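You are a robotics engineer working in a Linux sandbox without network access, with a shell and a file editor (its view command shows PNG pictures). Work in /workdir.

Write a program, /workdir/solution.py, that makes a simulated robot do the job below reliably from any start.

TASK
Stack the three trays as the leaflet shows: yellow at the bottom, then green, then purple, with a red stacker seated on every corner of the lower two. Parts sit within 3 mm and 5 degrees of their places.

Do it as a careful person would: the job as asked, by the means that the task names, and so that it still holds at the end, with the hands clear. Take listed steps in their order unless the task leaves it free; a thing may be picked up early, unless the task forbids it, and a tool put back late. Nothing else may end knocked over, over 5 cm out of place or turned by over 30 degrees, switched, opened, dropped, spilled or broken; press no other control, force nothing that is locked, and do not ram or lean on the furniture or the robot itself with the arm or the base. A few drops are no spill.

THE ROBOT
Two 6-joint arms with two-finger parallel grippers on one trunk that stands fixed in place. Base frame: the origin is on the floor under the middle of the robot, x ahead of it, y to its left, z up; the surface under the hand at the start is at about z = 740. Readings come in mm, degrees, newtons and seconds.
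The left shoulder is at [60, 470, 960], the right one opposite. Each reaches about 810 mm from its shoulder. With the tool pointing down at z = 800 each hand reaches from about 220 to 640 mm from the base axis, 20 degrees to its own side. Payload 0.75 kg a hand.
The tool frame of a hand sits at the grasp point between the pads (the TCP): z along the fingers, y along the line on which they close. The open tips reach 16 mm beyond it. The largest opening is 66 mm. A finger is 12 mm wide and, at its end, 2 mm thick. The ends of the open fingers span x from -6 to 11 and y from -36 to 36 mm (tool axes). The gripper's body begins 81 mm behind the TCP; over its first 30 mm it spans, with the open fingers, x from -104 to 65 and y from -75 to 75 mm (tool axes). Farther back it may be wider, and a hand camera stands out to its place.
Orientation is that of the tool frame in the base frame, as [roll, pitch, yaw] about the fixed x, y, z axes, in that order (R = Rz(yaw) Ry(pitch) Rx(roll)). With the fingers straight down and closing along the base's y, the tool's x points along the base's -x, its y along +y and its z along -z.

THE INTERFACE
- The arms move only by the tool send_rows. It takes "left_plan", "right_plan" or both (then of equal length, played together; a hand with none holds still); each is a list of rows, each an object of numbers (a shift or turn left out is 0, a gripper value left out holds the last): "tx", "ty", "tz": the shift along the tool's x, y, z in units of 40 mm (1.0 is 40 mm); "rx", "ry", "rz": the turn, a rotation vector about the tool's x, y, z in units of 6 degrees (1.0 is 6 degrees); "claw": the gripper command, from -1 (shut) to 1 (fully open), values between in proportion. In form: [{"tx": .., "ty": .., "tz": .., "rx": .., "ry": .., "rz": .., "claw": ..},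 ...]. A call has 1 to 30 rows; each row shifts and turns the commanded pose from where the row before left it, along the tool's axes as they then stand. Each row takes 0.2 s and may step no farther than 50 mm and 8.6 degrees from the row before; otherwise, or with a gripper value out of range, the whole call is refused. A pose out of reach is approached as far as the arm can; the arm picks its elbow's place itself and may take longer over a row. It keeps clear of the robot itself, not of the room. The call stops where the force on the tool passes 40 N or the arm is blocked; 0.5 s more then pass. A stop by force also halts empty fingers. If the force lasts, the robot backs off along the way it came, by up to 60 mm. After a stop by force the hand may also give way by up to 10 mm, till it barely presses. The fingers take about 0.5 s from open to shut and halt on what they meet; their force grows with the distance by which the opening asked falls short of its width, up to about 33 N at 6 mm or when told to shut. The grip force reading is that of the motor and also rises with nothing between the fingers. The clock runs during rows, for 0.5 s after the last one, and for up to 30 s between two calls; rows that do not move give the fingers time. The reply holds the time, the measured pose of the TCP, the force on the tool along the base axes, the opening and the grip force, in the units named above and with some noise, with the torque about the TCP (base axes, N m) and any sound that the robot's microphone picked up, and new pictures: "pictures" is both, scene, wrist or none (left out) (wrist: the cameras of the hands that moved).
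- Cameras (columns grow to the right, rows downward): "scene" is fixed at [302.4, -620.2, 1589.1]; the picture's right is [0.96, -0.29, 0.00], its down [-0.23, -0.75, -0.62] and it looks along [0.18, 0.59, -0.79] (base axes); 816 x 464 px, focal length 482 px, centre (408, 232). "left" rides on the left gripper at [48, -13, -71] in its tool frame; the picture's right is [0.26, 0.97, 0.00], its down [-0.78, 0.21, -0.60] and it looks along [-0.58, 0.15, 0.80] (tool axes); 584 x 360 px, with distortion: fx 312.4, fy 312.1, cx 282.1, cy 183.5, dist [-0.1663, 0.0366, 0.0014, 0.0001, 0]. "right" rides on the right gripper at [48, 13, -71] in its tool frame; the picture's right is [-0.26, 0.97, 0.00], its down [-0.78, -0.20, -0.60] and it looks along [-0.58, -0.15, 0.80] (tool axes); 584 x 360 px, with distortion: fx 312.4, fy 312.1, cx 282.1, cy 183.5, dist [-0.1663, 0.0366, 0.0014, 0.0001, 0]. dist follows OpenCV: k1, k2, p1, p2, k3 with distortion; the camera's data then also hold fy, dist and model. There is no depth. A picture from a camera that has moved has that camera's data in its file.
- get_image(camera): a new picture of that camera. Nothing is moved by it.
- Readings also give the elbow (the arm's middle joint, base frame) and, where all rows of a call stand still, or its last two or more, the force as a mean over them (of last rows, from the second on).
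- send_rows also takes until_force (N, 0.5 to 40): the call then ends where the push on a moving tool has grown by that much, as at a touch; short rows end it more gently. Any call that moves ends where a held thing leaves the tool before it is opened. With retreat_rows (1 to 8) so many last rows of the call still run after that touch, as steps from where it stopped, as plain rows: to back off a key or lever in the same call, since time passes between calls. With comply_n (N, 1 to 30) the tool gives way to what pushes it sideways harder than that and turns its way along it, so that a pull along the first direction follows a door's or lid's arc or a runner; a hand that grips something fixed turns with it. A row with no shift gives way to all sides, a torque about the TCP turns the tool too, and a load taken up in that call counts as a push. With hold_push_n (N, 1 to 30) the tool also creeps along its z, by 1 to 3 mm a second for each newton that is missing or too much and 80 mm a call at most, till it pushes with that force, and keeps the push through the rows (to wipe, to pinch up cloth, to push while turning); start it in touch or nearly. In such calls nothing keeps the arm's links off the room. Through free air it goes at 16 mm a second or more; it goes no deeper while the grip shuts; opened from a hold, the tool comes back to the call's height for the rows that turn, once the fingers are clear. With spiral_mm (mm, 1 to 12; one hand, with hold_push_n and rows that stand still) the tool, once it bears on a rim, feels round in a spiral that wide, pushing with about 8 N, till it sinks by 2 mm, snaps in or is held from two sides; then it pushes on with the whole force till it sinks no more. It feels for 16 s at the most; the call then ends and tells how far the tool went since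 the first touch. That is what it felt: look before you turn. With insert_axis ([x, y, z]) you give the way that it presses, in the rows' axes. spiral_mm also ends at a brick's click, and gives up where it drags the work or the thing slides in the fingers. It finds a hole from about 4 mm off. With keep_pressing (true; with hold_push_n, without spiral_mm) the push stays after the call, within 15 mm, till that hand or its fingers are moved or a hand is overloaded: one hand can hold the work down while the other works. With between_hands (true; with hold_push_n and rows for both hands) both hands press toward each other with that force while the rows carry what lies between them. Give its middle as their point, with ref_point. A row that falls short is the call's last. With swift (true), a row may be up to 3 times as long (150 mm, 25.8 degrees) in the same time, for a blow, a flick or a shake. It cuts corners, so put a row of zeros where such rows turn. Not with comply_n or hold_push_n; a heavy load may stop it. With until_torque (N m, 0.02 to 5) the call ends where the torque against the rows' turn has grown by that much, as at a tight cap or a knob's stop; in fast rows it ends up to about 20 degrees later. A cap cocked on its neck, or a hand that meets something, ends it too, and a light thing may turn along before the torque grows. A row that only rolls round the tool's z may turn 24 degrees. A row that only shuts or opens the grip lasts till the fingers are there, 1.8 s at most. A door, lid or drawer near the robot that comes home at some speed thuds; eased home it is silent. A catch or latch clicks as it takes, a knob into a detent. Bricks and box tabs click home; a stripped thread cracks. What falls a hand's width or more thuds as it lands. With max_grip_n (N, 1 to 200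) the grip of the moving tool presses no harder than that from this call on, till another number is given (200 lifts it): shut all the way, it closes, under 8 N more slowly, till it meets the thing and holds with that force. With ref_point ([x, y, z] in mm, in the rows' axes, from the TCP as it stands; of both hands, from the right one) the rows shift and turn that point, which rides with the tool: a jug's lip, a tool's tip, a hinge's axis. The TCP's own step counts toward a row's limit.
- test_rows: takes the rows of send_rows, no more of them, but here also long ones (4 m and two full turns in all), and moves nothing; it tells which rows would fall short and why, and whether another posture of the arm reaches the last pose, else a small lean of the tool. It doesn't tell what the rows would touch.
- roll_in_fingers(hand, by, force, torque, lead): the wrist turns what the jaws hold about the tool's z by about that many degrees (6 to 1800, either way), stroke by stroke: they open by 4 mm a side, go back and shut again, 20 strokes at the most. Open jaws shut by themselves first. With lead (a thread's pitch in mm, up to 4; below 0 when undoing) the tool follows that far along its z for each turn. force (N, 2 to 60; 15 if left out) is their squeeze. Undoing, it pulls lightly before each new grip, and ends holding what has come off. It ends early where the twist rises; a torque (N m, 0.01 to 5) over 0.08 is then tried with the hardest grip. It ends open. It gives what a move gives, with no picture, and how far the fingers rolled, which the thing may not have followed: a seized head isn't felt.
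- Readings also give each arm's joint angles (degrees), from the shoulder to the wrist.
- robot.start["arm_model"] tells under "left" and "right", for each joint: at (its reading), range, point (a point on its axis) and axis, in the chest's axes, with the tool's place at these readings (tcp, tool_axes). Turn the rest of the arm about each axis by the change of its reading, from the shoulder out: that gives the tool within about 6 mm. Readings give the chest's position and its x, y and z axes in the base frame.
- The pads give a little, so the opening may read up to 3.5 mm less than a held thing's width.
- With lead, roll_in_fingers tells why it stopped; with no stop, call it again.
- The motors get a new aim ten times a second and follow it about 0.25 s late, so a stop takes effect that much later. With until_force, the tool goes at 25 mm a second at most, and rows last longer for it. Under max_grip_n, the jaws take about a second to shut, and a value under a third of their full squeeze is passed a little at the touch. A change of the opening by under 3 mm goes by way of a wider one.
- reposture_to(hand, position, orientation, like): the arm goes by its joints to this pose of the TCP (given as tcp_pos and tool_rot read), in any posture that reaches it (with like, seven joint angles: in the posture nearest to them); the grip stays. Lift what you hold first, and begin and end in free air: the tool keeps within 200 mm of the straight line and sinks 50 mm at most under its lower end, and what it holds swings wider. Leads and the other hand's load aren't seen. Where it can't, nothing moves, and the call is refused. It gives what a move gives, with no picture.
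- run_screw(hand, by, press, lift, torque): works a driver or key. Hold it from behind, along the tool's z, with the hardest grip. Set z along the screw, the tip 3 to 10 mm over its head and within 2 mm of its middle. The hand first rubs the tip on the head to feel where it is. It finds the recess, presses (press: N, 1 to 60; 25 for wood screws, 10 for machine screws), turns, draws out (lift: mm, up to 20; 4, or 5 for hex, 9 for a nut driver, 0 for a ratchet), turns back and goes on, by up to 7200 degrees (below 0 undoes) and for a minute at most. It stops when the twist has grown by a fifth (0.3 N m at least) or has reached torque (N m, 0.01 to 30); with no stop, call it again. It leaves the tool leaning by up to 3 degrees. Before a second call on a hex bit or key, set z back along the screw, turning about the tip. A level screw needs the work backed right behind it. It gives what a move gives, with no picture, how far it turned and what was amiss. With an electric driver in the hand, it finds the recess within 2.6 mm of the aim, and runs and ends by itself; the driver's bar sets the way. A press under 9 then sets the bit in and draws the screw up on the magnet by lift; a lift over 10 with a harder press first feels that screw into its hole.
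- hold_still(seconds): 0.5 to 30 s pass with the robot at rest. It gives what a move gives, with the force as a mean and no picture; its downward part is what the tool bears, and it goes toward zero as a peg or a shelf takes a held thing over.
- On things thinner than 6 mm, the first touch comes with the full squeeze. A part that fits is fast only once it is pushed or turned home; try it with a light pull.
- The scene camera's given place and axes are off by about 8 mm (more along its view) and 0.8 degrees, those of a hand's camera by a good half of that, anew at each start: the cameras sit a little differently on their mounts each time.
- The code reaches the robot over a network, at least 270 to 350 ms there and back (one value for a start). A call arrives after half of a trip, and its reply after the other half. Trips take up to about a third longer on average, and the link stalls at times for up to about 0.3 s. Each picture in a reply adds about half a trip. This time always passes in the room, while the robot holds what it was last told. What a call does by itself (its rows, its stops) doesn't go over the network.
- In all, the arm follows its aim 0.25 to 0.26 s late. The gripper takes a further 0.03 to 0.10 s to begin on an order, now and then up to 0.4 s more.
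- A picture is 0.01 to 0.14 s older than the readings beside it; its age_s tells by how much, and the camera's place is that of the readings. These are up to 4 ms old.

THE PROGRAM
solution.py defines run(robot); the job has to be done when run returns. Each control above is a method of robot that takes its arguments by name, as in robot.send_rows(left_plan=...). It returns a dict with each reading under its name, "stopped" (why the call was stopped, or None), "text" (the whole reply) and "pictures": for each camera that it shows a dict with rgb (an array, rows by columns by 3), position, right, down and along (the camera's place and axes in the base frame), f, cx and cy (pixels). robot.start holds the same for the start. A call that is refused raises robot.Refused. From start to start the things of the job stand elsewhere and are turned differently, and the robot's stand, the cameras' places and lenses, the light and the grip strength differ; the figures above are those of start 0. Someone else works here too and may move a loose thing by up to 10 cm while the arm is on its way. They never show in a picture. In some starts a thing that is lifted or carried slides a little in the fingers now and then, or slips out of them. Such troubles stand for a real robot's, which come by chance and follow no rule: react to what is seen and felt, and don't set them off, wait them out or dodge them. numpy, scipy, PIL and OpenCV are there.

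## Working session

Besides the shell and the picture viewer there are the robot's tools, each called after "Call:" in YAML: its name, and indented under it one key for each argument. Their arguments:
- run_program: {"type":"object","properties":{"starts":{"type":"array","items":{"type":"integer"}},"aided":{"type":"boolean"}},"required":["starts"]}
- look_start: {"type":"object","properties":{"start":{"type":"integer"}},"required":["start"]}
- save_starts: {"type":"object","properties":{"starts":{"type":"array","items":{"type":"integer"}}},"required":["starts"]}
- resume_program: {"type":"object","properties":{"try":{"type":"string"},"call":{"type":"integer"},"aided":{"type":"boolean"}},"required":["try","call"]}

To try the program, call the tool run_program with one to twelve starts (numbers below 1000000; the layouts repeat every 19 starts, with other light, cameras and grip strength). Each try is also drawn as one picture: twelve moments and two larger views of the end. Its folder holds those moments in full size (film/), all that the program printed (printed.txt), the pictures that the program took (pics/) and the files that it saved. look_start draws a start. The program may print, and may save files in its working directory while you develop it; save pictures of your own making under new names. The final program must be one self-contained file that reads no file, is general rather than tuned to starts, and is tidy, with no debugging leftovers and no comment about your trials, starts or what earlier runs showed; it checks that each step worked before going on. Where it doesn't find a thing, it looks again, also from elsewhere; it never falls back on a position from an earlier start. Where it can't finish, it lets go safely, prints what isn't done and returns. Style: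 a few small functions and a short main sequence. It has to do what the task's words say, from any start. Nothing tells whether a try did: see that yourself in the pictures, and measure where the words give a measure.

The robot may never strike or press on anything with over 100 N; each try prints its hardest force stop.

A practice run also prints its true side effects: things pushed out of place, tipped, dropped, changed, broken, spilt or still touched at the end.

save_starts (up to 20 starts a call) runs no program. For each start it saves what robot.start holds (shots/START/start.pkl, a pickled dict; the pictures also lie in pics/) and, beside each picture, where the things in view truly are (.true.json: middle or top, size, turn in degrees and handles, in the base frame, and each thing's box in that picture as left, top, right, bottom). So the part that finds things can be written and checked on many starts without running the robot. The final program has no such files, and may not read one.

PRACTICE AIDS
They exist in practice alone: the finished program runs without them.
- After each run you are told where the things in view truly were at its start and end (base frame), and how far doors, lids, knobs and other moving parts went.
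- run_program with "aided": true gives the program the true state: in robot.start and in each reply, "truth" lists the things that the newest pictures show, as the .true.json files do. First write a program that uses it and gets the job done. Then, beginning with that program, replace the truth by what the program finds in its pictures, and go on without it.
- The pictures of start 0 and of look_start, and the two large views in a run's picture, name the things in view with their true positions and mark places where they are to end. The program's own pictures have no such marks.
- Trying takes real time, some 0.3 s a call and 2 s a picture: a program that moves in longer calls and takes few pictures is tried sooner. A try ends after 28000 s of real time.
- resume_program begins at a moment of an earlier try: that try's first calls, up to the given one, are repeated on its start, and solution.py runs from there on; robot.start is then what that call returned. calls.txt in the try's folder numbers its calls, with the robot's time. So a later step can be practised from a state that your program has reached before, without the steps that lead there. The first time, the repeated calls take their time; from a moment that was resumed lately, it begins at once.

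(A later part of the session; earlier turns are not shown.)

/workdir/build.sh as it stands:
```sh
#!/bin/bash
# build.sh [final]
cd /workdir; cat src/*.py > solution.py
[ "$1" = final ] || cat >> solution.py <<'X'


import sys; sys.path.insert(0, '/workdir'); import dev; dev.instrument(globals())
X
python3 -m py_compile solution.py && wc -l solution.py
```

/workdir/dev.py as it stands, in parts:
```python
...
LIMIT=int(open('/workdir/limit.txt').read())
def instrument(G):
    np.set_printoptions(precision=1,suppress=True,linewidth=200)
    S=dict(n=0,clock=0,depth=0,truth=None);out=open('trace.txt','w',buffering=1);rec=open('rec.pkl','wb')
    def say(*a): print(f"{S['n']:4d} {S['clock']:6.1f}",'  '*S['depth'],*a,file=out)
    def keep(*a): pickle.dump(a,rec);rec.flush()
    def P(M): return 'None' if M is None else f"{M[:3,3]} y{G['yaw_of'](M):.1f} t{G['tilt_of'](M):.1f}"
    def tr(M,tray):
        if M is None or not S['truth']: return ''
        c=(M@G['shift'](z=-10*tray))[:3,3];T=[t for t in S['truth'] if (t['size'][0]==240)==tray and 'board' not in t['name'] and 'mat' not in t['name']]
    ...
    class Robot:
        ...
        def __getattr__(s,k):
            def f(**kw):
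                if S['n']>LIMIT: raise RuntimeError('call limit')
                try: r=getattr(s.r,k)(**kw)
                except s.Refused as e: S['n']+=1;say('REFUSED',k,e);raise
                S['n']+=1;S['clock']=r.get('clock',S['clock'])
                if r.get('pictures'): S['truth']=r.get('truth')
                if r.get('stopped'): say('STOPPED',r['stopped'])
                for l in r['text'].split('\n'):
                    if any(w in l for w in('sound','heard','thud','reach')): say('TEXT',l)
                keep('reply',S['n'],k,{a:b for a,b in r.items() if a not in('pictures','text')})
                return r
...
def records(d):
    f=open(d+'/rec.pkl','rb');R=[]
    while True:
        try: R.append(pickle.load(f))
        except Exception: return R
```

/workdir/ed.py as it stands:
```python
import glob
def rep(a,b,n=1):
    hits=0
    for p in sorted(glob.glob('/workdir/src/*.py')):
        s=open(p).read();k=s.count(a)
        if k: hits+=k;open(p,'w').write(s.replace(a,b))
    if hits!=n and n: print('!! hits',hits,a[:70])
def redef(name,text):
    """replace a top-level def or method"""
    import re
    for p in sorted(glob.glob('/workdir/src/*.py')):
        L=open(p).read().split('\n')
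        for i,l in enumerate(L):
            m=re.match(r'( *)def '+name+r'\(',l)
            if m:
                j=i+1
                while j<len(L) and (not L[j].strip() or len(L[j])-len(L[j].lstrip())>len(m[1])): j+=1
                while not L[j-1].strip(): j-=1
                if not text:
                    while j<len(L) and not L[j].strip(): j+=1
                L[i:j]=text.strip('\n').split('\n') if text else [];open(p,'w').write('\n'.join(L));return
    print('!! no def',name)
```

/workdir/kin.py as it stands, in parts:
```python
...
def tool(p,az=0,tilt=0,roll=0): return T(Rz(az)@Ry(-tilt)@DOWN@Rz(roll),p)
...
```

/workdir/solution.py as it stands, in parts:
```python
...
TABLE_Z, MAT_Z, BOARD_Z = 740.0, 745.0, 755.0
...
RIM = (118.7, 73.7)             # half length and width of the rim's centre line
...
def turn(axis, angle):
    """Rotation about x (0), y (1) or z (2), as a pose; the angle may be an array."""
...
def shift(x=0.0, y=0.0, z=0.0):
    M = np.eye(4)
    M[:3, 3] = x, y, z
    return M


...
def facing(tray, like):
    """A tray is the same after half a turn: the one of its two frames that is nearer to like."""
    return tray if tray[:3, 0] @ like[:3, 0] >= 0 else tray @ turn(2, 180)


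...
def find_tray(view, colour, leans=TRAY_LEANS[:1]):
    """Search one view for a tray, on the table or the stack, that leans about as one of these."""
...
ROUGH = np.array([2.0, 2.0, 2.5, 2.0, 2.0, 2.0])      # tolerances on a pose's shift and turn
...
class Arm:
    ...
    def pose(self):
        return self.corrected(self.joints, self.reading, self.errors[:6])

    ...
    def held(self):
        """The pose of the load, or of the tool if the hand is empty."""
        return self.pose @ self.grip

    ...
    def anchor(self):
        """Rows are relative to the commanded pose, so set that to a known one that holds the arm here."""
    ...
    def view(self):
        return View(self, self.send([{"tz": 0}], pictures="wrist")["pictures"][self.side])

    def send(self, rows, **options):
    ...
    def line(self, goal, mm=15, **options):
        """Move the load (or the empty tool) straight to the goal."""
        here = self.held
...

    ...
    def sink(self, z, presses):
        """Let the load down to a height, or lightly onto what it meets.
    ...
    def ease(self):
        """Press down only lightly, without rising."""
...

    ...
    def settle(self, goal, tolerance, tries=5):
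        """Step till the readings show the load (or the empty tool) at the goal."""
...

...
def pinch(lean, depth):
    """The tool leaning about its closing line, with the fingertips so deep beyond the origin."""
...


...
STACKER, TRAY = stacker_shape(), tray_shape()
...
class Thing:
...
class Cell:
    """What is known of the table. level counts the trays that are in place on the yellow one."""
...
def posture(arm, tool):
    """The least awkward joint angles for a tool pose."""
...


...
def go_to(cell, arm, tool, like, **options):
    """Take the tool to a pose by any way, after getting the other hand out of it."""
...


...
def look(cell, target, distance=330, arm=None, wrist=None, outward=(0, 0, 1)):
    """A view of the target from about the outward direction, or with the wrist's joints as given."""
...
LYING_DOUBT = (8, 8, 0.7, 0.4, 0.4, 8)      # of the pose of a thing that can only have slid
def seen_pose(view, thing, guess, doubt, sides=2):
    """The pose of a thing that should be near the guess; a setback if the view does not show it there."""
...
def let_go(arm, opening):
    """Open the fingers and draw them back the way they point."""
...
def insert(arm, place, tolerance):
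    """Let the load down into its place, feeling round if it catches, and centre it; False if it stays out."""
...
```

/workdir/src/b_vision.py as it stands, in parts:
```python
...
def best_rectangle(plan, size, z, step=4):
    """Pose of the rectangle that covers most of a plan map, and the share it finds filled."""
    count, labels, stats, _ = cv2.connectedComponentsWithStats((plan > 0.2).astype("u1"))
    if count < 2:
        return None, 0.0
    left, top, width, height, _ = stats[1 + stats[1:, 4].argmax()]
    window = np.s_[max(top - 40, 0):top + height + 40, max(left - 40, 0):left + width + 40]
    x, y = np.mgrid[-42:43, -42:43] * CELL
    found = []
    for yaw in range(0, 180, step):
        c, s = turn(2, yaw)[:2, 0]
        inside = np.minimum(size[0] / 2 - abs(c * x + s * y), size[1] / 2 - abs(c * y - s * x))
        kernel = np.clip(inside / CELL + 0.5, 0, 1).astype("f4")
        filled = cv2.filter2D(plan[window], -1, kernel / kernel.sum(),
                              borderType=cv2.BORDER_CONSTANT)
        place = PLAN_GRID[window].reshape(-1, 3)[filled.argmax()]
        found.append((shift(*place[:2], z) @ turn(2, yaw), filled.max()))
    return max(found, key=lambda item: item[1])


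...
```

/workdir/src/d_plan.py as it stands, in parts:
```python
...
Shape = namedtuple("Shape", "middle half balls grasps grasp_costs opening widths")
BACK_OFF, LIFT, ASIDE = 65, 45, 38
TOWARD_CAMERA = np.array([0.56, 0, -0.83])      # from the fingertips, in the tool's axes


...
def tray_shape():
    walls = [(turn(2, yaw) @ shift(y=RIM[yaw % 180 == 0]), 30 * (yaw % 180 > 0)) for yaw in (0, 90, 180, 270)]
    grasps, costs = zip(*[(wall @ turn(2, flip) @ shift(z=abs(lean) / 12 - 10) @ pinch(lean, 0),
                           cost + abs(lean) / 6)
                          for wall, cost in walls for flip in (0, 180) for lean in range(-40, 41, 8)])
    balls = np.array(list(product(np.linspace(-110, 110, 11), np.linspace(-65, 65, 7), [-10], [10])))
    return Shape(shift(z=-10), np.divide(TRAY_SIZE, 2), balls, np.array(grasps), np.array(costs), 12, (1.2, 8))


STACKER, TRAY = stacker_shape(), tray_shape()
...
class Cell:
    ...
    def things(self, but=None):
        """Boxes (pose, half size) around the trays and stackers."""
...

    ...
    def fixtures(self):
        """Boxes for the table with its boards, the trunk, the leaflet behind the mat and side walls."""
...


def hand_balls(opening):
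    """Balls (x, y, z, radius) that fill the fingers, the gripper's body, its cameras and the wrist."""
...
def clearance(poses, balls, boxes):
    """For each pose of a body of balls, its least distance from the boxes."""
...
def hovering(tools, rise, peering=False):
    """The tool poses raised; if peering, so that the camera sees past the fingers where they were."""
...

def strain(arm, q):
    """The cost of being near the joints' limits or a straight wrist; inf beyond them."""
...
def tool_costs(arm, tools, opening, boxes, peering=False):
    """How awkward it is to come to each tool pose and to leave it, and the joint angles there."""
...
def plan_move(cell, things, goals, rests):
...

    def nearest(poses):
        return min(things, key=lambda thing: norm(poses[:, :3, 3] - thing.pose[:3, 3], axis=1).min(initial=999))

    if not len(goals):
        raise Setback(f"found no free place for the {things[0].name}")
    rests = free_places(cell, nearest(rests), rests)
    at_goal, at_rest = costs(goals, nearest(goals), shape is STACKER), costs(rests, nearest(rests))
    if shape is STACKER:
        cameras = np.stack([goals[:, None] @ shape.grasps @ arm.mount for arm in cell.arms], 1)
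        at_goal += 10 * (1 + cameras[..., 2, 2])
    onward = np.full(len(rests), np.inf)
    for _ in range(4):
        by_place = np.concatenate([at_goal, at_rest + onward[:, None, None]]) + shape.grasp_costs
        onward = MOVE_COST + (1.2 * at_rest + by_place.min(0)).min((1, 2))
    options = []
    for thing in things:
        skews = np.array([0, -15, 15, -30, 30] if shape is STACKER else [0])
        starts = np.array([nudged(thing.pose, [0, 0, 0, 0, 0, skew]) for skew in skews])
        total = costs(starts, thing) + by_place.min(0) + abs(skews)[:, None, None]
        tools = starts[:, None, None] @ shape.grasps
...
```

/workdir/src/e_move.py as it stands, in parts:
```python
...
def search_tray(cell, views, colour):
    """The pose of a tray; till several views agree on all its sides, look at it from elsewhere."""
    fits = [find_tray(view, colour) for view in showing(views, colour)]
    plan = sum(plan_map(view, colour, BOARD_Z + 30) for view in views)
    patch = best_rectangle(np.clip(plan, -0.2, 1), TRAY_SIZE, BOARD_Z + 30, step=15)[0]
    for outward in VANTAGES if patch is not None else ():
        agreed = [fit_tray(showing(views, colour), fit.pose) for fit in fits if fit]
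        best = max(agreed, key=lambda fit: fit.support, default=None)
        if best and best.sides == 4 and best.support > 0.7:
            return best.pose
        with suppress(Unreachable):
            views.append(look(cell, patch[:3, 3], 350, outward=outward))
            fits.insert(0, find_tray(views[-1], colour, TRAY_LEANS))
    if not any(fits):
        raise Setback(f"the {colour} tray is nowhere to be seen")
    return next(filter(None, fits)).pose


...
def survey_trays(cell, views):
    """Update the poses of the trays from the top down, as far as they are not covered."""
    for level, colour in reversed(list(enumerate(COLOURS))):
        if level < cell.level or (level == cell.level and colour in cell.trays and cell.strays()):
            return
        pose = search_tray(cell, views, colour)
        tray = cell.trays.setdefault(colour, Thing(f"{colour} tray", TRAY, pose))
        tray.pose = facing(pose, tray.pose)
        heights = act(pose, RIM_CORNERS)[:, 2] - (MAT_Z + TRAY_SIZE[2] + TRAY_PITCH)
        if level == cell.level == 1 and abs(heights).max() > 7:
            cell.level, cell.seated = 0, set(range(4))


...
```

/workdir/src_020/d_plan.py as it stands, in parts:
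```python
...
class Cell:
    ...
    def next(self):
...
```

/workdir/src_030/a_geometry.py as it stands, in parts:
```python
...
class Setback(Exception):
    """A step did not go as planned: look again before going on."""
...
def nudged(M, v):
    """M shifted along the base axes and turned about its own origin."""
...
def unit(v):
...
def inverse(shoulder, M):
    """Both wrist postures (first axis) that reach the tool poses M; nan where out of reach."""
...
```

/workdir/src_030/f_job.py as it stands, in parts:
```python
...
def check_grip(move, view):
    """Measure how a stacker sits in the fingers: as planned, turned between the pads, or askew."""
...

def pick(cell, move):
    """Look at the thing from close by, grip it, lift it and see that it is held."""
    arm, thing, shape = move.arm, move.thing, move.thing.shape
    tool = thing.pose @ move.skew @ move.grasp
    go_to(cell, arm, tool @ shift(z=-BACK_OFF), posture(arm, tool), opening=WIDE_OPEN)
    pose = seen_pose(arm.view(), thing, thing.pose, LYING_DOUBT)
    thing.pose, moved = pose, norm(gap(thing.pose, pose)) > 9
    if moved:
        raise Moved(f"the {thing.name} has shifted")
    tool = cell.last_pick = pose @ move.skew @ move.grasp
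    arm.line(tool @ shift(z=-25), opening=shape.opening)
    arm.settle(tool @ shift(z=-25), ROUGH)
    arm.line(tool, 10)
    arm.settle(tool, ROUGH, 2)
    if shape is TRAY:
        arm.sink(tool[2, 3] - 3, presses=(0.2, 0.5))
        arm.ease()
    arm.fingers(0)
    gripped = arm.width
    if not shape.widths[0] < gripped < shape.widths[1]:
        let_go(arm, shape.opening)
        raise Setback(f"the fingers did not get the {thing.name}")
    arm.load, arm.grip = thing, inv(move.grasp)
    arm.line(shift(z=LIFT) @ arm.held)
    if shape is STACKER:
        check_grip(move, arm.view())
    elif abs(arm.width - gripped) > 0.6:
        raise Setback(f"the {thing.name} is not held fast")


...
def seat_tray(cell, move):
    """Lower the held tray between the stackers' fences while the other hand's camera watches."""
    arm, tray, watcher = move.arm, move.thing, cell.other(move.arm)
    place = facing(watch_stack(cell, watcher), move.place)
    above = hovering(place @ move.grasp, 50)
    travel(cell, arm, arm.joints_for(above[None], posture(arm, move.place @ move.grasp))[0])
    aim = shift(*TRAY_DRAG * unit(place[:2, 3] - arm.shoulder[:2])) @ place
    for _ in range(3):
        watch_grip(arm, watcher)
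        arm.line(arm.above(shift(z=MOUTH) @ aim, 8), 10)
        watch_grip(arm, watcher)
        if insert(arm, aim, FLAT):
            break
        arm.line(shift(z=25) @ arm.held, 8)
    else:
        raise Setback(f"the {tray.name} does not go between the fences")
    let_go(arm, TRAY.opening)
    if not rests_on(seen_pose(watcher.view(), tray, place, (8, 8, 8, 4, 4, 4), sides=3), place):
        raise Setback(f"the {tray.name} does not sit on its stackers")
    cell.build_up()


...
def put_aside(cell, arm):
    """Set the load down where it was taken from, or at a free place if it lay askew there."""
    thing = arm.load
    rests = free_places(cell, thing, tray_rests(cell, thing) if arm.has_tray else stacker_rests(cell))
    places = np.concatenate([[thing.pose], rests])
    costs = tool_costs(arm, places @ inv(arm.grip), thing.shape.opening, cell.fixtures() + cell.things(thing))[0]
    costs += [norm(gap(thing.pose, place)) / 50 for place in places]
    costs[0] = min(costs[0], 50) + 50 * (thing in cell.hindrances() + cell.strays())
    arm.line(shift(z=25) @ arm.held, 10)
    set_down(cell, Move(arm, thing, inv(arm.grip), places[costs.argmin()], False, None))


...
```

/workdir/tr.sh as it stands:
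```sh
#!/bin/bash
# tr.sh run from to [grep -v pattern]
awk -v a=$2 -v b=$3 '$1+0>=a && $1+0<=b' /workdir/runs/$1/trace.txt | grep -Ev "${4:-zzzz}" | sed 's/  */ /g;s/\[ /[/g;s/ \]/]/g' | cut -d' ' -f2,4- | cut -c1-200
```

```bash
cd /workdir && cp final_030.py solution.py; ./tr.sh 031_start213 60 92 | tail -32; python3 - <<'E'
import dev
for r in dev.records('runs/031_start213'):
    if r[0]=='reply' and r[1]>68: print(r[1],r[2],[r[3][s+k] for s in('left','right') for k in('_gripper_width','_grip_force','_ft_torque')])
E
cat runs/023_start30/out.txt runs/023_start35/out.txt
```

```text
65 stacker [458.8 -199.7 767.3] y-152.1 t28.6
65 stacker [409.8 -355.2 775.9] y-19.3 t0.3
65 stacker [589.7 -180. 759.9] y160.7 t83.4
65 stacker [570.1 -502.8 757.] y125.5 t89.4
65 stacker [495.8 -280.6 776.5] y-174.2 t1.2
65 stacker [524. -409.6 776.5] y93.8 t0.9
65 stacker [593.7 -336.8 777.4] y-176.3 t1.5
65 stacker [316.6 -416. 759.9] y98.7 t1.2
65 PICK right yellow tray [523.4 -37.1 764.6] y164.1 t0.6 tool [503. -108. 770.7] y-15.8 t172.2 to [508. 0. 765.] y90.0 t0.0 True
67 travel right [36 61 32 6 91 -128] [0.1 -0.5 -0.3 0. 0. -0.]
68 seen yellow tray [522.6 -36.5 764.8] y164.2 t0.7 [-0.8 0.6 0.3 0.2 0.1 0.1] sides 3 sup 0.97 | err [-1.3 -1.4 -0.2] y164.0 t0
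69 line [-2.1 -0.8 -2.2 -0.3 0.2 0.1] lead [0.1 -0.1 -0.9 0.3 0.1 -0.3]
70 step [-0.2 1.7 3.1 0.3 -0.2 0.3] lead [0.1 -2.6 0. 0.2 -0.4 -0.1]
71 step [-2.2 0.2 -4.1 0.1 0.1 0.2] lead [0. -0.4 -1.3 0. 0.6 0.1]
72 step [-1.6 0.3 -2.9 0.2 -0. 0.] lead [-0.1 -2.8 -1.2 -0.1 0.6 0.1]
73 step [0.8 1.4 4. 0.5 -0.3 -0.1] lead [-0.1 -3. -0.1 -0.2 -0.1 0.]
74 step [1.5 1.2 2.5 0.4 -0.5 0.1] lead [-0. -0.4 0.1 -0.1 -0. 0.1]
75 line [-0.3 -1.3 0.1 0.3 -0.1 0.1] lead [0.2 0.4 -1.4 0.2 0.8 0.1]
77 sink 3.1 lead [0.2 0.4 -1.3 0.2 0.7 0.1]
79 fingers 0 2.7
80 line [-0.4 -0.1 -5.7 -0.3 0.4 -0.3] lead [0.1 -4.1 -0.7 0.1 0.3 -0.2]
80 SETBACK the yellow tray is not held fast
80 RECOVER
85 line [-0.3 -1.2 -3.4 -0.2 0. 0.] lead [0. -3.1 -1.8 0.2 1. 0.3]
85 SET_DOWN
86 travel right [45 56 49 8 74 -81] [0. -1.3 -2.7 -0.5 0.2 -0.1]
87 line [-1.2 -4.2 -4.9 -0.7 0.5 0.2] lead [0.3 -0.9 -0.2 0.5 -0.9 -0.1]
88 step [0.5 -2.1 -3.8 -0.1 0.1 -0.] lead [0.4 -1. -0.5 0.6 -0.6 -0.1]
89 step [0.8 -1.8 -2.1 -0. 0.2 0.1] lead [0.6 -3.4 -0.2 0.6 -0.8 0.1]
91 sink 0.1 lead [0.6 -0.5 -0.2 0.3 -0.3 0.1]
91 Traceback (most recent call last):
91 END
69 send_rows [65.9, 0.1, [0.04, 0.08, -0.02], 12.2, 0.0, [-0.27, 0.18, 0.05]]
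70 send_rows [65.9, 0.0, [0.02, 0.07, -0.04], 12.2, 0.1, [-0.22, 0.13, 0.03]]
71 send_rows [65.9, 0.1, [0.07, 0.08, -0.06], 12.2, 0.0, [-0.13, 0.13, 0.02]]
72 send_rows [65.9, 0.1, [0.05, 0.08, -0.01], 12.2, 0.1, [0.21, -0.21, -0.02]]
73 send_rows [65.9, 0.1, [0.01, 0.04, -0.04], 12.2, 0.1, [0.24, -0.22, -0.02]]
74 send_rows [65.9, 0.0, [0.09, 0.02, -0.03], 12.2, 0.1, [-0.14, 0.26, 0.06]]
75 send_rows [65.9, 0.0, [0.0, 0.01, -0.01], 11.9, 0.1, [-0.18, 0.08, 0.02]]
76 send_rows [65.9, 0.0, [0.03, 0.03, -0.02], 12.2, 0.0, [0.14, -0.35, -0.03]]
77 send_rows [65.9, 0.0, [0.05, 0.02, -0.06], 12.2, 0.1, [-0.13, -0.08, 0.04]]
78 send_rows [65.9, 0.1, [0.0, 0.04, -0.03], 11.9, 0.0, [0.14, -0.3, -0.02]]
79 send_rows [65.9, 0.0, [0.0, 0.0, -0.01], 2.7, 21.0, [0.02, -0.35, -0.08]]
80 send_rows [65.9, 0.1, [0.01, 0.03, -0.02], 3.8, 20.9, [0.0, -0.15, -0.02]]
81 send_rows [65.9, 0.1, [0.01, -0.01, -0.04], 3.8, 21.5, [-0.08, -0.03, -0.04]]
82 reposture_to [65.9, 0.0, [0.06, -0.13, 0.05], 3.8, 20.9, [-0.09, -0.01, -0.04]]
83 send_rows [65.9, 0.0, [0.04, 0.19, -0.05], 3.8, 21.2, [-0.06, -0.04, -0.02]]
84 reposture_to [65.9, 0.2, [0.09, 0.15, -0.06], 4.1, 21.0, [-0.06, -0.13, -0.02]]
85 send_rows [65.9, 0.0, [0.03, 0.2, -0.03], 4.1, 21.0, [-0.06, -0.2, 0.0]]
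86 send_rows [65.9, 0.1, [0.12, 0.11, -0.04], 4.3, 21.1, [-0.29, 0.47, 0.04]]
87 send_rows [65.9, 0.0, [0.03, 0.1, 0.03], 2.7, 21.4, [-0.26, 0.42, 0.0]]
88 send_rows [65.9, 0.1, [0.04, 0.14, -0.04], 2.7, 21.1, [-0.34, 0.31, 0.09]]
89 send_rows [65.9, 0.0, [0.01, 0.11, -0.05], 2.7, 21.0, [-0.01, 0.04, -0.03]]
90 send_rows [65.9, 0.1, [0.04, 0.06, -0.03], 2.7, 21.0, [-0.26, 0.28, -0.02]]
91 send_rows [65.9, 0.0, [0.07, 0.09, 0.0], 2.7, 20.8, [-0.14, 0.12, 0.0]]
0 (0.2, 0.5) dz-2.1 lead0.5 [w2.8 d8.5 t0] [w2.8 d11.5 t2] [w2.8 d12.7 t2] [w3.0 d12.7 t3] [w3.2 d15.5 t5]
16 (0.2, 0.5) dz-2.0 lead0.4 [w2.8 d9.3 t0] [w3.0 d12.4 t3] [w3.0 d13.0 t3] [w3.0 d13.6 t4] [w3.7 d11.8 t9]
-16 (0.2, 0.5) dz0.2 lead1.1 [w2.8 d8.8 t0] [w3.0 d11.1 t2] [w3.0 d11.1 t3] [w3.0 d11.5 t3] stopped in row 1 (left hand): the held thing left the tool; 
16 (0.5, 1.5) dz-1.6 lead3.1 stopped in row 1 (left hand): the force on the tool passed i
-16 (0.5, 1.5) stopped in row 2 (left hand): the force on the tool passed i
8 (0.5, 1.5) dz-2.0 lead3.1 [w5.1 d8.8 t0] [w2.8 d11.2 t2] [w3.0 d11.9 t2] [w3.0 d13.1 t3] [w3.7 d19.6 t7]
-8 (0.5, 1.5) dz-1.2 lead3.3 stopped in row 1 (left hand): the force on the tool passed i
0 (0.5, 1.5) stopped in row 3 (left hand): the force on the tool passed i
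0 (0.2, 0.5) dz0.6 lead1.2 [w2.9 d9.5 t0] [w2.8 d11.3 t1] [w2.8 d11.4 t1] [w2.8 d11.4 t2] [w2.8 d11.1 t2]
16 (0.2, 0.5) dz-0.2 lead1.1 [w2.8 d9.4 t0] [w2.8 d11.6 t2] [w2.8 d12.1 t2] [w2.8 d12.0 t2] [w2.8 d12.2 t2]
-16 (0.2, 0.5) dz3.6 lead1.7 [w3.5 d8.9 t0] [w2.8 d8.9 t1] [w2.8 d9.2 t1] [w2.8 d9.1 t1] [w2.8 d9.0 t1]
16 (0.5, 1.5) stopped in row 3 (left hand): the force on the tool passed i
-16 (0.5, 1.5) stopped in row 3 (left hand): the force on the tool passed i
8 (0.5, 1.5) stopped in row 3 (left hand): the force on the tool passed i
-8 (0.5, 1.5) stopped in row 3 (left hand): the force on the tool passed i
0 (0.5, 1.5) stopped in row 3 (left hand): the force on the tool passed i
```

View /workdir/runs/031_start213/film.png

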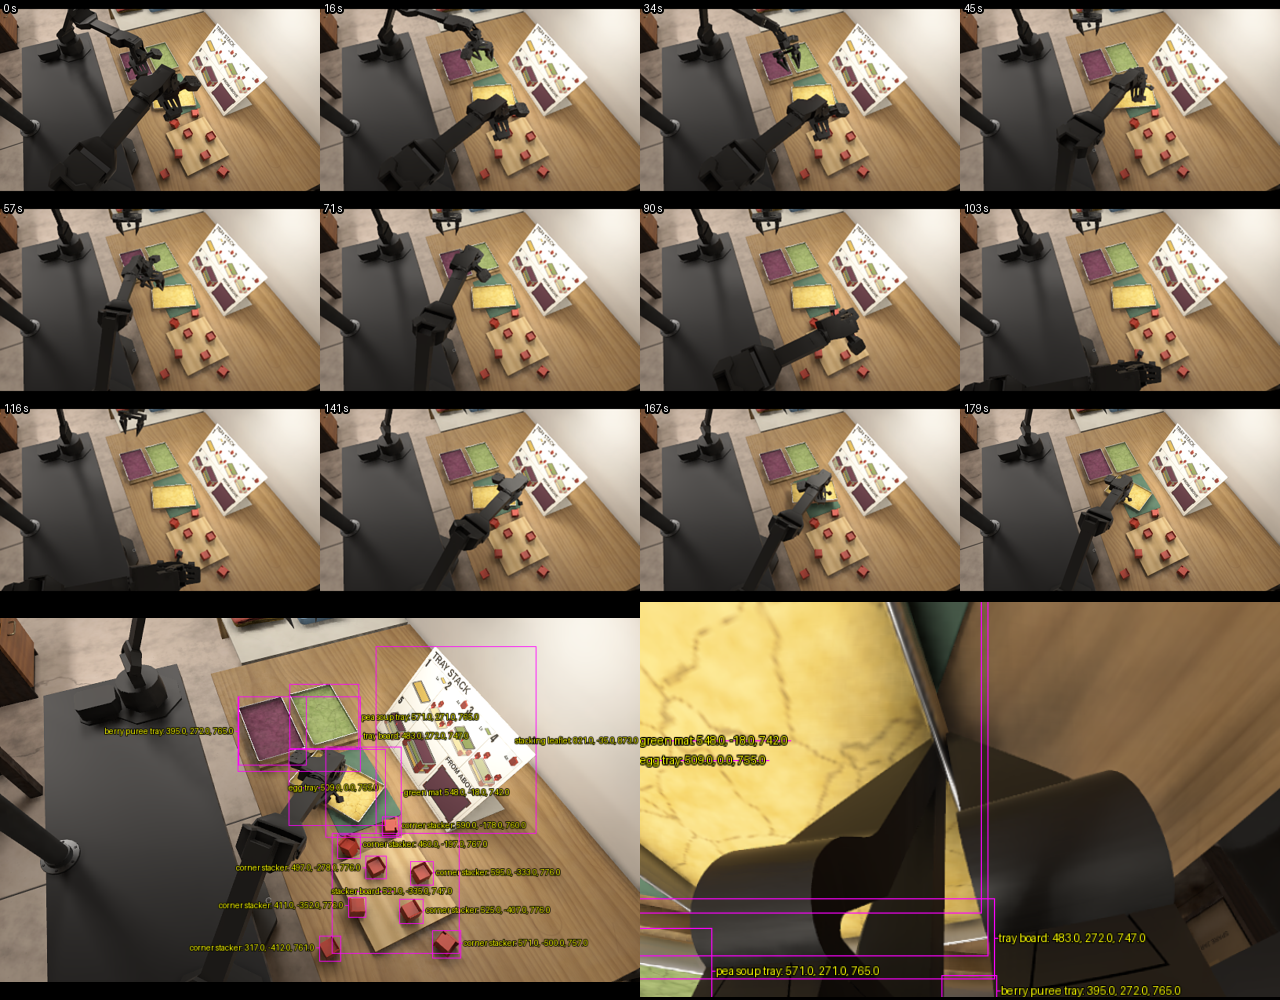

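```bash
cd /workdir && python3 - <<'E'
import pickle,glob,dev,re
s=pickle.load(open('shots/100/start.pkl','rb'));print(s.keys());print(s.get('text','')[:300])
F={}
for d in sorted(glob.glob('runs/*/rec.pkl')):
    d=d[:-8]
    try: R=dev.records(d)
    except Exception as e: continue
    for side in('left','right'):
        f=[r[3][side+'_grip_force'] for r in R if r[0]=='reply' and side+'_grip_force' in r[3] and r[3][side+'_grip_force']>10]
        if f: F.setdefault(int(d.split('start')[1]),{})[side]=sorted(f)[len(f)//2]
print(sorted((list(v.values()),k) for k,v in F.items()))
E
```

```text
dict_keys(['stopped', 'text', 'clock', 'left_tcp_pos', 'left_tool_rot', 'left_contact_force', 'left_ft_torque', 'left_gripper_width', 'left_grip_force', 'left_joint angles', 'left_elbow', 'right_tcp_pos', 'right_tool_rot', 'right_contact_force', 'right_ft_torque', 'right_gripper_width', 'right_grip_force', 'right_joint angles', 'right_elbow', 'chest position', 'chest axes', 'pictures', 'arm_model'])
clock: 0.0
left_tcp_pos: [344.4, 82.7, 1016.5]
left_tool_rot: [179.4, -0.3, -180.0]
left_contact_force: [0.1, 1.3, 0.1]
left_ft_torque: [0.0, -0.02, 0.0]
left_gripper_width: 66.0
left_grip_force: 0.1
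left_joint angles: [53.7, 25.5, 0.0, 62.3, -0.1, 92.8, 53.7]
left_elbow: [167.9, 322.0, 1204.9]
righ
[([21.0], 213), ([22.1, 22.0], 30), ([23.9, 23.9], 22), ([24.0, 24.0], 1), ([24.0, 24.0], 19), ([25.0, 25.0], 26), ([25.9, 26.0], 35), ([26.0, 26.0], 25), ([26.0, 26.0], 34), ([28.0, 28.0], 53), ([28.1, 28.0], 20), ([30.0, 30.0], 176), ([31.0, 30.9], 23), ([31.0, 31.0], 8), ([31.1, 31.1], 114), ([32.9, 32.9], 16), ([32.9, 32.9], 27), ([32.9, 32.9], 140), ([32.9, 33.0], 49), ([32.9, 33.0], 117), ([33.0], 3), ([33.0, 32.9], 31), ([33.0, 32.9], 33), ([33.0, 32.9], 36), ([33.0, 32.9], 37), ([33.0, 33.0], 2), ([33.0, 33.0], 14), ([33.0, 33.0], 24), ([33.0, 33.0], 28), ([33.0, 33.0], 29), ([33.0, 33.0], 38), ([33.0, 33.0], 44), ([33.0, 33.0], 54), ([33.0, 33.0], 112), ([33.0, 33.0], 136), ([33.0, 33.0], 162), ([33.1, 32.9], 21), ([33.1, 33.0], 5), ([33.1, 33.0], 32)]
```

```bash
cd /workdir
cat > x_cam.py <<'E'

def run(robot):
    import sys,os;sys.path.insert(0,'/workdir');import dev
    global TRAY_PACE
    TRAY_PACE=(50,8)
    cv2.setNumThreads(1);np.set_printoptions(precision=1,suppress=True)
    st=os.getcwd().split('start')[-1];cell=Cell(robot)
    src,N={'213':('031',200),'30':('022',19),'35':('022',200),'33':('029',20)}[st]
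    for r in dev.records(f'/workdir/runs/{src}_start'+st):
        if r[0]=='view': getattr(cell,r[2]['side']).errors=r[2]['errors']
    x,y=[t for t in robot.start['truth'] if 'berry' in t['name']][0]['centre'][:2];arm=cell.left;out=open('out.txt','w',buffering=1)
    arm.send([{"tz":0}],max_grip_n=N)
    def rel():
        r=arm.send([{"tz":0}],pictures="wrist");t=[t for t in r['truth'] if 'berry' in t['name']][0]
        return f"[w{arm.width} z{t['centre'][2]+10-arm.held[2,3]:.0f} t{t['tilt']}]"
    for phi,lean in [(25,0),(25,16),(15,0),(20,-16),(30,0),(0,0)]:
        o=[phi,lean]
        try:
            P=find_tray(look(cell,(x,y,BOARD_Z),330,arm),'purple').pose;P=facing(P,turn(2,90))
            th=Thing('purple tray',TRAY,P);s,c=np.sin(np.radians(phi)),np.cos(np.radians(phi));t=2.7
            d=(10+t*s*c)/c**2;w=t*c+d*s
            gs=[shift(0,RIM[1]+t/2-w/2*c,-d+w/2*s)@turn(0,-phi)@turn(2,f)@shift(z=abs(lean)/12)@pinch(lean,0) for f in(0,180)]
            g=min(gs,key=lambda g:abs(posture(arm,P@g)[5]-60));tool=P@g
            go_to(cell,arm,tool@shift(z=-65),posture(arm,tool),opening=66)
            P=seen_pose(arm.view(),th,P,LYING_DOUBT);tool=P@g
            arm.line(tool@shift(z=-25),opening=w+8);arm.settle(tool@shift(z=-25),ROUGH);arm.line(tool,10);arm.settle(tool,ROUGH,2)
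            arm.sink(tool[2,3]-3,presses=(.2,.5));arm.ease();o.append(f'dz{arm.pose[2,3]-tool[2,3]:.1f}')
            r=arm.send([{"claw":-1}]);arm.load,arm.grip=th,inv(g);o+=[r['left_grip_force'],f'w{w:.1f}',rel()]
            arm.line(shift(z=45)@P,8);o.append(rel())
            robot.hold_still(seconds=10);o.append(rel())
            for pace in(8,8,20):
                arm.line(shift(z=105)@P,pace);arm.line(shift(z=45)@P,pace);o.append(rel())
            arm.line(shift(z=3)@P,8);let_go(arm,w+8)
        except Setback as e:
            o.append(str(e)[:60]);arm.send([{"tz":0}]);cell.right.anchor();let_go(arm,18)
        print(*o,file=out)
E
./build.sh final; cat x_cam.py >> solution.py
```

```text
1557 solution.py
```

Call:
run_program:
  starts: [213,30,35,33]
  aided: true

```text
start 213: the program ran to its end; ended at 345 s after 170 calls; force stops 0; side effects: none; picture: runs/032_start213/film.png
truly, at the start (base frame, mm): egg tray middle [524.0, -35.0, 755.0], turned 164.0 degrees; pea soup tray middle [570.0, 268.0, 765.0], turned -91.0 degrees; berry puree tray middle [394.0, 270.0, 765.0], turned -91.0 degrees; corner stacker middle [460.0, -197.0, 767.0], turned -152.0 degrees; corner stacker middle [411.0, -352.0, 776.0], turned -20.0 degrees; corner stacker middle [317.0, -412.0, 761.0], turned 98.0 degrees; corner stacker middle [497.0, -278.0, 776.0], turned -175.0 degrees; corner stacker middle [525.0, -407.0, 776.0], turned 94.0 degrees; corner stacker middle [590.0, -178.0, 760.0], turned 161.0 degrees; corner stacker middle [595.0, -333.0, 776.0], turned -176.0 degrees; corner stacker middle [571.0, -500.0, 757.0], turned 137.0 degrees; green mat middle [548.0, -18.0, 742.0], turned -89.0 degrees; tray board middle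 [482.0, 269.0, 747.0], turned -91.0 degrees; stacker board middle [521.0, -335.0, 747.0], turned -86.0 degrees
truly, at the end (base frame, mm): egg tray middle [524.0, -35.0, 755.0], turned 164.0 degrees; pea soup tray middle [570.0, 268.0, 765.0], turned -91.0 degrees; berry puree tray middle [364.0, 256.0, 765.0], turned -96.0 degrees; corner stacker middle [460.0, -197.0, 767.0], turned -152.0 degrees; corner stacker middle [411.0, -352.0, 776.0], turned -20.0 degrees; corner stacker middle [317.0, -412.0, 761.0], turned 98.0 degrees; corner stacker middle [497.0, -278.0, 776.0], turned -175.0 degrees; corner stacker middle [525.0, -407.0, 776.0], turned 94.0 degrees; corner stacker middle [590.0, -178.0, 760.0], turned 161.0 degrees; corner stacker middle [595.0, -333.0, 776.0], turned -176.0 degrees; corner stacker middle [571.0, -500.0, 757.0], turned 137.0 degrees; tray board middle [482.0, 269.0, 747.0], turned -91.0 degrees; stacker board middle [521.0, -335.0, 747.0], turned -86.0 degrees; green mat middle [548.0, -18.0, 742.0], turned -89.0 degrees

start 30: the program ran to its end; ended at 325 s after 145 calls; force stops 0; side effects: none; picture: runs/032_start30/film.png
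truly, at the start (base frame, mm): egg tray middle [568.0, -58.0, 755.0], turned -163.0 degrees; pea soup tray middle [607.0, 281.0, 765.0], turned -88.0 degrees; berry puree tray middle [431.0, 276.0, 765.0], turned -88.0 degrees; corner stacker middle [409.0, -235.0, 757.0], turned -73.0 degrees; corner stacker middle [393.0, -357.0, 761.0], turned -151.0 degrees; corner stacker middle [506.0, -401.0, 776.0], turned -172.0 degrees; corner stacker middle [571.0, -255.0, 776.0], turned 128.0 degrees; corner stacker middle [549.0, -491.0, 761.0], turned -99.0 degrees; corner stacker middle [664.0, -209.0, 776.0], turned -109.0 degrees; corner stacker middle [605.0, -354.0, 776.0], turned -75.0 degrees; corner stacker middle [682.0, -368.0, 776.0], turned 19.0 degrees; stacker board middle [566.0, -312.0, 747.0], turned -86.0 degrees; green mat middle [586.0, -35.0, 742.0], turned -90.0 degrees
truly, at the end (base frame, mm): egg tray middle [568.0, -58.0, 755.0], turned -163.0 degrees; pea soup tray middle [609.0, 281.0, 765.0], turned -88.0 degrees; berry puree tray middle [442.0, 314.0, 765.0], turned -82.0 degrees; corner stacker middle [409.0, -235.0, 757.0], turned -73.0 degrees; corner stacker middle [393.0, -357.0, 761.0], turned -151.0 degrees; corner stacker middle [506.0, -401.0, 776.0], turned -172.0 degrees; corner stacker middle [571.0, -255.0, 776.0], turned 128.0 degrees; corner stacker middle [549.0, -491.0, 761.0], turned -99.0 degrees; corner stacker middle [664.0, -209.0, 776.0], turned -109.0 degrees; corner stacker middle [605.0, -354.0, 776.0], turned -75.0 degrees; corner stacker middle [682.0, -368.0, 776.0], turned 19.0 degrees; tray board middle [520.0, 279.0, 747.0], turned -88.0 degrees; stacker board middle [566.0, -312.0, 747.0], turned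 -86.0 degrees; green mat middle [586.0, -35.0, 742.0], turned -90.0 degrees

start 35: the program ran to its end; ended at 383 s after 167 calls; force stops 0; side effects: none; picture: runs/032_start35/film.png
truly, at the start (base frame, mm): egg tray middle [550.0, 15.0, 755.0], turned -89.0 degrees; pea soup tray middle [612.0, 302.0, 765.0], turned -92.0 degrees; berry puree tray middle [436.0, 307.0, 765.0], turned -92.0 degrees; corner stacker middle [397.0, -109.0, 761.0], turned 51.0 degrees; corner stacker middle [478.0, -243.0, 776.0], turned 159.0 degrees; corner stacker middle [384.0, -356.0, 757.0], turned -74.0 degrees; corner stacker middle [578.0, -195.0, 776.0], turned -9.0 degrees; corner stacker middle [550.0, -340.0, 776.0], turned -49.0 degrees; corner stacker middle [678.0, -147.0, 757.0], turned -51.0 degrees; corner stacker middle [663.0, -273.0, 776.0], turned 22.0 degrees; corner stacker middle [624.0, -372.0, 776.0], turned -98.0 degrees; green mat middle [550.0, 15.0, 742.0], turned -89.0 degrees; tray board middle [524.0, 305.0, 747.0], turned -92.0 degrees; stacker board middle [563.0, -291.0, 747.0], turned -98.0 degrees
truly, at the end (base frame, mm): egg tray middle [550.0, 15.0, 755.0], turned -89.0 degrees; pea soup tray middle [613.0, 302.0, 765.0], turned -91.0 degrees; berry puree tray middle [395.0, 328.0, 765.0], turned -83.0 degrees; corner stacker middle [397.0, -109.0, 761.0], turned 51.0 degrees; corner stacker middle [478.0, -243.0, 776.0], turned 159.0 degrees; corner stacker middle [384.0, -356.0, 757.0], turned -74.0 degrees; corner stacker middle [578.0, -195.0, 776.0], turned -9.0 degrees; corner stacker middle [550.0, -340.0, 776.0], turned -49.0 degrees; corner stacker middle [678.0, -147.0, 757.0], turned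 -51.0 degrees; corner stacker middle [663.0, -273.0, 776.0], turned 22.0 degrees; corner stacker middle [624.0, -372.0, 776.0], turned -98.0 degrees; tray board middle [525.0, 304.0, 747.0], turned -92.0 degrees; green mat middle [550.0, 15.0, 742.0], turned -89.0 degrees; stacker board middle [563.0, -291.0, 747.0], turned -98.0 degrees

start 33: the program ran to its end; ended at 371 s after 160 calls; force stops 0; side effects: none; picture: runs/032_start33/film.png
truly, at the start (base frame, mm): egg tray middle [559.0, -19.0, 755.0], turned -92.0 degrees; pea soup tray middle [563.0, 278.0, 765.0], turned -96.0 degrees; berry puree tray middle [388.0, 297.0, 765.0], turned -96.0 degrees; corner stacker middle [369.0, -151.0, 757.0], turned -54.0 degrees; corner stacker middle [376.0, -305.0, 776.0], turned 23.0 degrees; corner stacker middle [432.0, -408.0, 776.0], turned -54.0 degrees; corner stacker middle [491.0, -234.0, 776.0], turned 180.0 degrees; corner stacker middle [482.0, -462.0, 757.0], turned 114.0 degrees; corner stacker middle [655.0, -191.0, 757.0], turned 117.0 degrees; corner stacker middle [650.0, -258.0, 757.0], turned -60.0 degrees; corner stacker middle [646.0, -373.0, 761.0], turned -34.0 degrees; stacker board middle [491.0, -306.0, 747.0], turned -90.0 degrees; green mat middle [559.0, -19.0, 742.0], turned -92.0 degrees; tray board middle [475.0, 287.0, 747.0], turned -96.0 degrees
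truly, at the end (base frame, mm): egg tray middle [559.0, -19.0, 755.0], turned -92.0 degrees; pea soup tray middle [563.0, 278.0, 765.0], turned -96.0 degrees; berry puree tray middle [381.0, 314.0, 765.0], turned -88.0 degrees; corner stacker middle [369.0, -151.0, 757.0], turned -54.0 degrees; corner stacker middle [376.0, -305.0, 776.0], turned 23.0 degrees; corner stacker middle [432.0, -408.0, 776.0], turned -54.0 degrees; corner stacker middle [491.0, -234.0, 776.0], turned 180.0 degrees; corner stacker middle [482.0, -462.0, 757.0], turned 114.0 degrees; corner stacker middle [655.0, -191.0, 757.0], turned 117.0 degrees; corner stacker middle [650.0, -258.0, 757.0], turned -60.0 degrees; corner stacker middle [646.0, -373.0, 761.0], turned -34.0 degrees; tray board middle [476.0, 287.0, 747.0], turned -96.0 degrees; stacker board middle [491.0, -306.0, 747.0], turned -90.0 degrees; green mat middle [559.0, -19.0, 742.0], turned -92.0 degrees
```

```bash
cd /workdir && cp final_030.py solution.py; tail runs/032*/out.txt
```

```text
==> runs/032_start213/out.txt <==
25 0 dz-3.1 21.4 w8.1 [w7.3 z2 t0] [w7.3 z2 t0] [w7.3 z2 t0] stopped in row 1 (left hand): the held thing left the tool; 
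25 16 dz-3.0 21.4 w8.1 [w4.6 z17 t13] [w4.6 z17 t13] [w4.6 z16 t14] stopped in row 5 (left hand): the held thing left the tool; 
15 0 dz-2.9 20.5 w5.6 [w3.8 z10 t7] [w3.8 z11 t8] [w3.8 z10 t8] [w3.8 z10 t7] [w4.1 z9 t6] [w4.3 z8 t5]
20 -16 dz-2.5 21.0 w6.7 [w3.5 z16 t13] [w3.5 z18 t13] [w3.5 z17 t13] [w3.5 z16 t13] [w3.5 z17 t13] stopped in row 1 (left hand): the held thing left the tool; 
30 0 dz35.3 16.4 w9.8 [w0.0 z-37 t0] [w0.0 z-47 t0] [w0.0 z-50 t0] [w0.0 z-45 t0] [w0.0 z-45 t0] [w0.0 z-45 t0]
0 0 dz-2.4 20.7 w2.7 [w2.7 z3 t1] [w3.5 z-5 t6] [w3.5 z-6 t6] [w3.5 z-6 t6] [w3.5 z-7 t7] [w3.8 z-8 t8]

==> runs/032_start30/out.txt <==
25 0 dz-2.6 18.2 w8.1 [w7.6 z2 t0] [w7.6 z2 t0] [w7.6 z2 t1] [w7.6 z2 t1] [w7.6 z2 t1] [w7.6 z1 t1]
25 16 stopped in row 1 (left hand): the arm was blocked; the comma
15 0 dz-2.4 0.1 w5.6 [w0.0 z2 t0] [w0.0 z-50 t0] [w0.0 z-53 t0] [w0.0 z-46 t0] [w0.0 z-45 t0] [w0.0 z-45 t0]
20 -16 dz-0.7 15.6 w6.7 [w10.3 z-2 t0] [w7.4 z-4 t2] [w7.4 z-4 t1] [w7.4 z-4 t1] [w7.4 z-4 t1] [w7.4 z-3 t1]
30 0 dz-3.0 16.3 w9.8 [w9.2 z2 t0] [w9.0 z2 t0] [w9.0 z1 t0] [w9.0 z1 t1] [w9.0 z1 t0] [w8.7 z2 t0]
0 0 dz-0.3 21.4 w2.7 [w2.8 z1 t0] [w2.8 z-0 t1] [w2.8 z-1 t1] [w3.0 z-1 t2] [w3.0 z-2 t3] [w3.0 z-3 t4]

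==> runs/032_start33/out.txt <==
25 0 dz-3.3 20.9 w8.1 [w7.3 z2 t0] [w7.3 z2 t1] [w7.3 z3 t1] [w7.3 z3 t0] [w7.0 z3 t0] [w7.0 z4 t0]
25 16 dz-2.1 17.9 w8.1 [w8.7 z2 t0] [w7.6 z1 t1] [w7.6 z1 t1] [w7.6 z2 t1] [w7.6 z2 t1] [w7.3 z4 t1]
15 0 dz-1.5 20.1 w5.6 [w5.3 z1 t0] [w5.3 z1 t0] [w5.3 z1 t0] [w5.3 z1 t1] [w5.3 z1 t1] [w5.3 z1 t1]
20 -16 dz-1.9 17.3 w6.7 [w11.2 z2 t0] [w6.7 z-1 t1] [w6.7 z-1 t1] [w6.7 z-0 t1] [w6.7 z-0 t2] [w6.7 z-0 t2]
30 0 dz-3.2 19.3 w9.8 [w9.2 z2 t0] [w8.7 z3 t1] [w8.4 z4 t2] [w8.4 z4 t2] [w8.1 z4 t2] [w8.1 z4 t2]
0 0 dz-2.0 19.8 w2.7 [w2.8 z3 t0] [w3.1 z-3 t4] [w3.1 z-3 t4] [w3.1 z-4 t5] [w3.4 z-4 t5] [w3.4 z-4 t5]

==> runs/032_start35/out.txt <==
25 0 dz-1.3 26.8 w8.1 [w7.8 z-0 t0] [w7.4 z-1 t0] [w7.4 z-1 t0] [w7.4 z-0 t0] [w7.3 z0 t0] [w7.1 z1 t1]
25 16 dz-1.8 26.0 w8.1 [w10.3 z1 t0] [w5.0 z13 t11] [w5.0 z13 t11] [w4.9 z13 t11] [w4.9 z14 t12] [w4.7 z15 t13]
15 0 dz0.4 26.6 w5.6 [w10.8 z0 t0] [w5.0 z1 t2] [w5.0 z1 t2] [w5.0 z1 t2] [w4.9 z1 t2] [w4.9 z2 t2]
20 -16 dz-0.1 26.1 w6.7 [w6.8 z-1 t0] [w6.4 z-0 t0] [w6.2 z-1 t1] [w6.2 z-0 t0] [w6.2 z0 t1] [w6.0 z0 t1]
30 0 dz-0.7 26.7 w9.8 [w9.4 z0 t0] [w7.7 z5 t4] [w7.4 z5 t5] [w7.3 z6 t5] [w7.2 z7 t5] [w7.1 z7 t6]
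0 0 dz1.8 25.9 w2.7 [w2.8 z-1 t0] [w2.8 z-2 t1] [w2.8 z-3 t1] [w2.8 z-2 t1] [w2.8 z-2 t1] stopped in row 1 (left hand): the held thing left the tool; 
```

```bash
cd /workdir && grep -c "not held fast" runs/02[1-9]*/trace.txt | grep -v ":0"
cat > e3.py <<'E'
from ed import *
rep('''    if shape is STACKER:
        check_grip(move, arm.view())
    elif abs(arm.width - gripped) > 0.6:
        raise Setback(f"the {thing.name} is not held fast")
''','''    if shape is STACKER:
        check_grip(move, arm.view())
    else:
        check_droop(move, arm.width - gripped)
''')
rep('''def pick(cell, move):''','''def check_droop(move, pried):
    """Reckon how a lifted tray hangs from how far (mm) its weight has pried the fingers open."""
    if not -0.7 < pried < 2:
        raise Setback(f"the {move.thing.name} is not held fast")
    along_wall = unit(np.cross((0, 0, 1), move.grasp[:3, 3]))
    move.arm.grip = inv(nudged(move.grasp, np.r_[0, 0, 0, np.degrees(pried / PINCH_DEPTH) * along_wall]))


def pick(cell, move):''')
rep("shift(z=abs(lean) / 12 - 10)","shift(z=abs(lean) / 12 - PINCH_DEPTH)")
rep('''BACK_OFF, LIFT, ASIDE = 65, 45, 38
''','''BACK_OFF, LIFT, ASIDE = 65, 45, 38
PINCH_DEPTH = 10                                # from a tray's rim down to its filling
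''')
rep('''    above = hovering(place @ move.grasp, 50)
''','''    above = hovering(place @ inv(arm.grip), 50)
''')
rep('''    if not any(fits):
        raise Setback(f"the {colour} tray is nowhere to be seen")
    return next(filter(None, fits)).pose
''','''    return next((fit.pose for fit in fits if fit), None)
''')
rep('''"""The pose of a tray; till several''','''"""The pose of a tray, or None; till several''')
rep('''        pose = search_tray(cell, views, colour)
''','''        pose = search_tray(cell, views, colour)
        if pose is None:
            if colour in cell.trays and level > cell.level + 1:
                continue
            raise Setback(f"the {colour} tray is nowhere to be seen")
''')
rep("count, labels, stats, _ =","count, _, stats, _ =")
rep('''    costs = tool_costs(arm, places @ inv(arm.grip), thing.shape.opening, cell.fixtures() + cell.things(thing))[0]
''','''    boxes = cell.fixtures() + cell.things(but=thing)
    costs = tool_costs(arm, places @ inv(arm.grip), thing.shape.opening, boxes)[0]
''')
E
python3 e3.py; grep -n "tool_costs(" src/*.py; echo 1100 > limit.txt
python3 - <<'E'
s=open('/workdir/dev.py').read()
if 'WEAK' not in s:
    s=s.replace("""                try: r=getattr(s.r,k)(**kw)
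""","""                if k=='send_rows' and WEAK and set(kw)&{'left_plan','right_plan'}-S.setdefault('weak',set()): S['weak']|=set(kw);kw['max_grip_n']=WEAK
                try: r=getattr(s.r,k)(**kw)
""").replace("def instrument(G):","WEAK=json.load(open('/workdir/weak.json')).get(os.getcwd().split('start')[-1])\ndef instrument(G):")
    open('/workdir/dev.py','w').write(s)
E
echo '{"220":19,"224":20,"223":19}' > weak.json; ./build.sh
```

```text
runs/022_start30/trace.txt:1
runs/022_start35/trace.txt:2
runs/024_start34/trace.txt:1
runs/024_start35/trace.txt:1
runs/029_start112/trace.txt:1
runs/029_start140/trace.txt:1
src/d_plan.py:145:def tool_costs(arm, tools, opening, boxes, peering=False):
src/d_plan.py:179:        return np.stack([tool_costs(arm, tools, shape.opening, boxes, peering)[0] for arm in cell.arms], 1)
src/f_job.py:280:    costs = tool_costs(arm, places @ inv(arm.grip), thing.shape.opening, boxes)[0]
1572 solution.py
```

```bash
cd /workdir && cat > e4.py <<'E'
from ed import *
redef('tool_costs','''
def tool_costs(arm, tools, opening, boxes, peering=False):
    """How awkward it is to come to each tool pose and to leave it."""
    costs = np.full(tools.shape[:-2], np.inf)
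    steep = tools[..., 2, 2] < -0.5
    tools = tools[steep]
    stations = np.array([tools, tools @ shift(z=-BACK_OFF), hovering(tools, LIFT, peering)])
    q = inverse(arm.shoulder, stations)
    effort = np.where(np.ptp(q, axis=1).max(-1) < 50, strain(arm, q).max(1), np.inf).min(0)
    reached = np.isfinite(effort)
    room = clearance(tools[reached], hand_balls(opening), boxes)
    effort[reached] += np.where(room > -1, 3 * np.clip(1 - room / 5, 0, 2) ** 2, np.inf)
    costs[steep] = effort + 20 * (1 + tools[:, 2, 2]) ** 2
    return costs
''')
rep("boxes, peering)[0] for arm","boxes, peering) for arm")
rep("thing.shape.opening, boxes)[0]","thing.shape.opening, boxes)")
E
python3 e4.py; ./build.sh
```

```text
1571 solution.py
```

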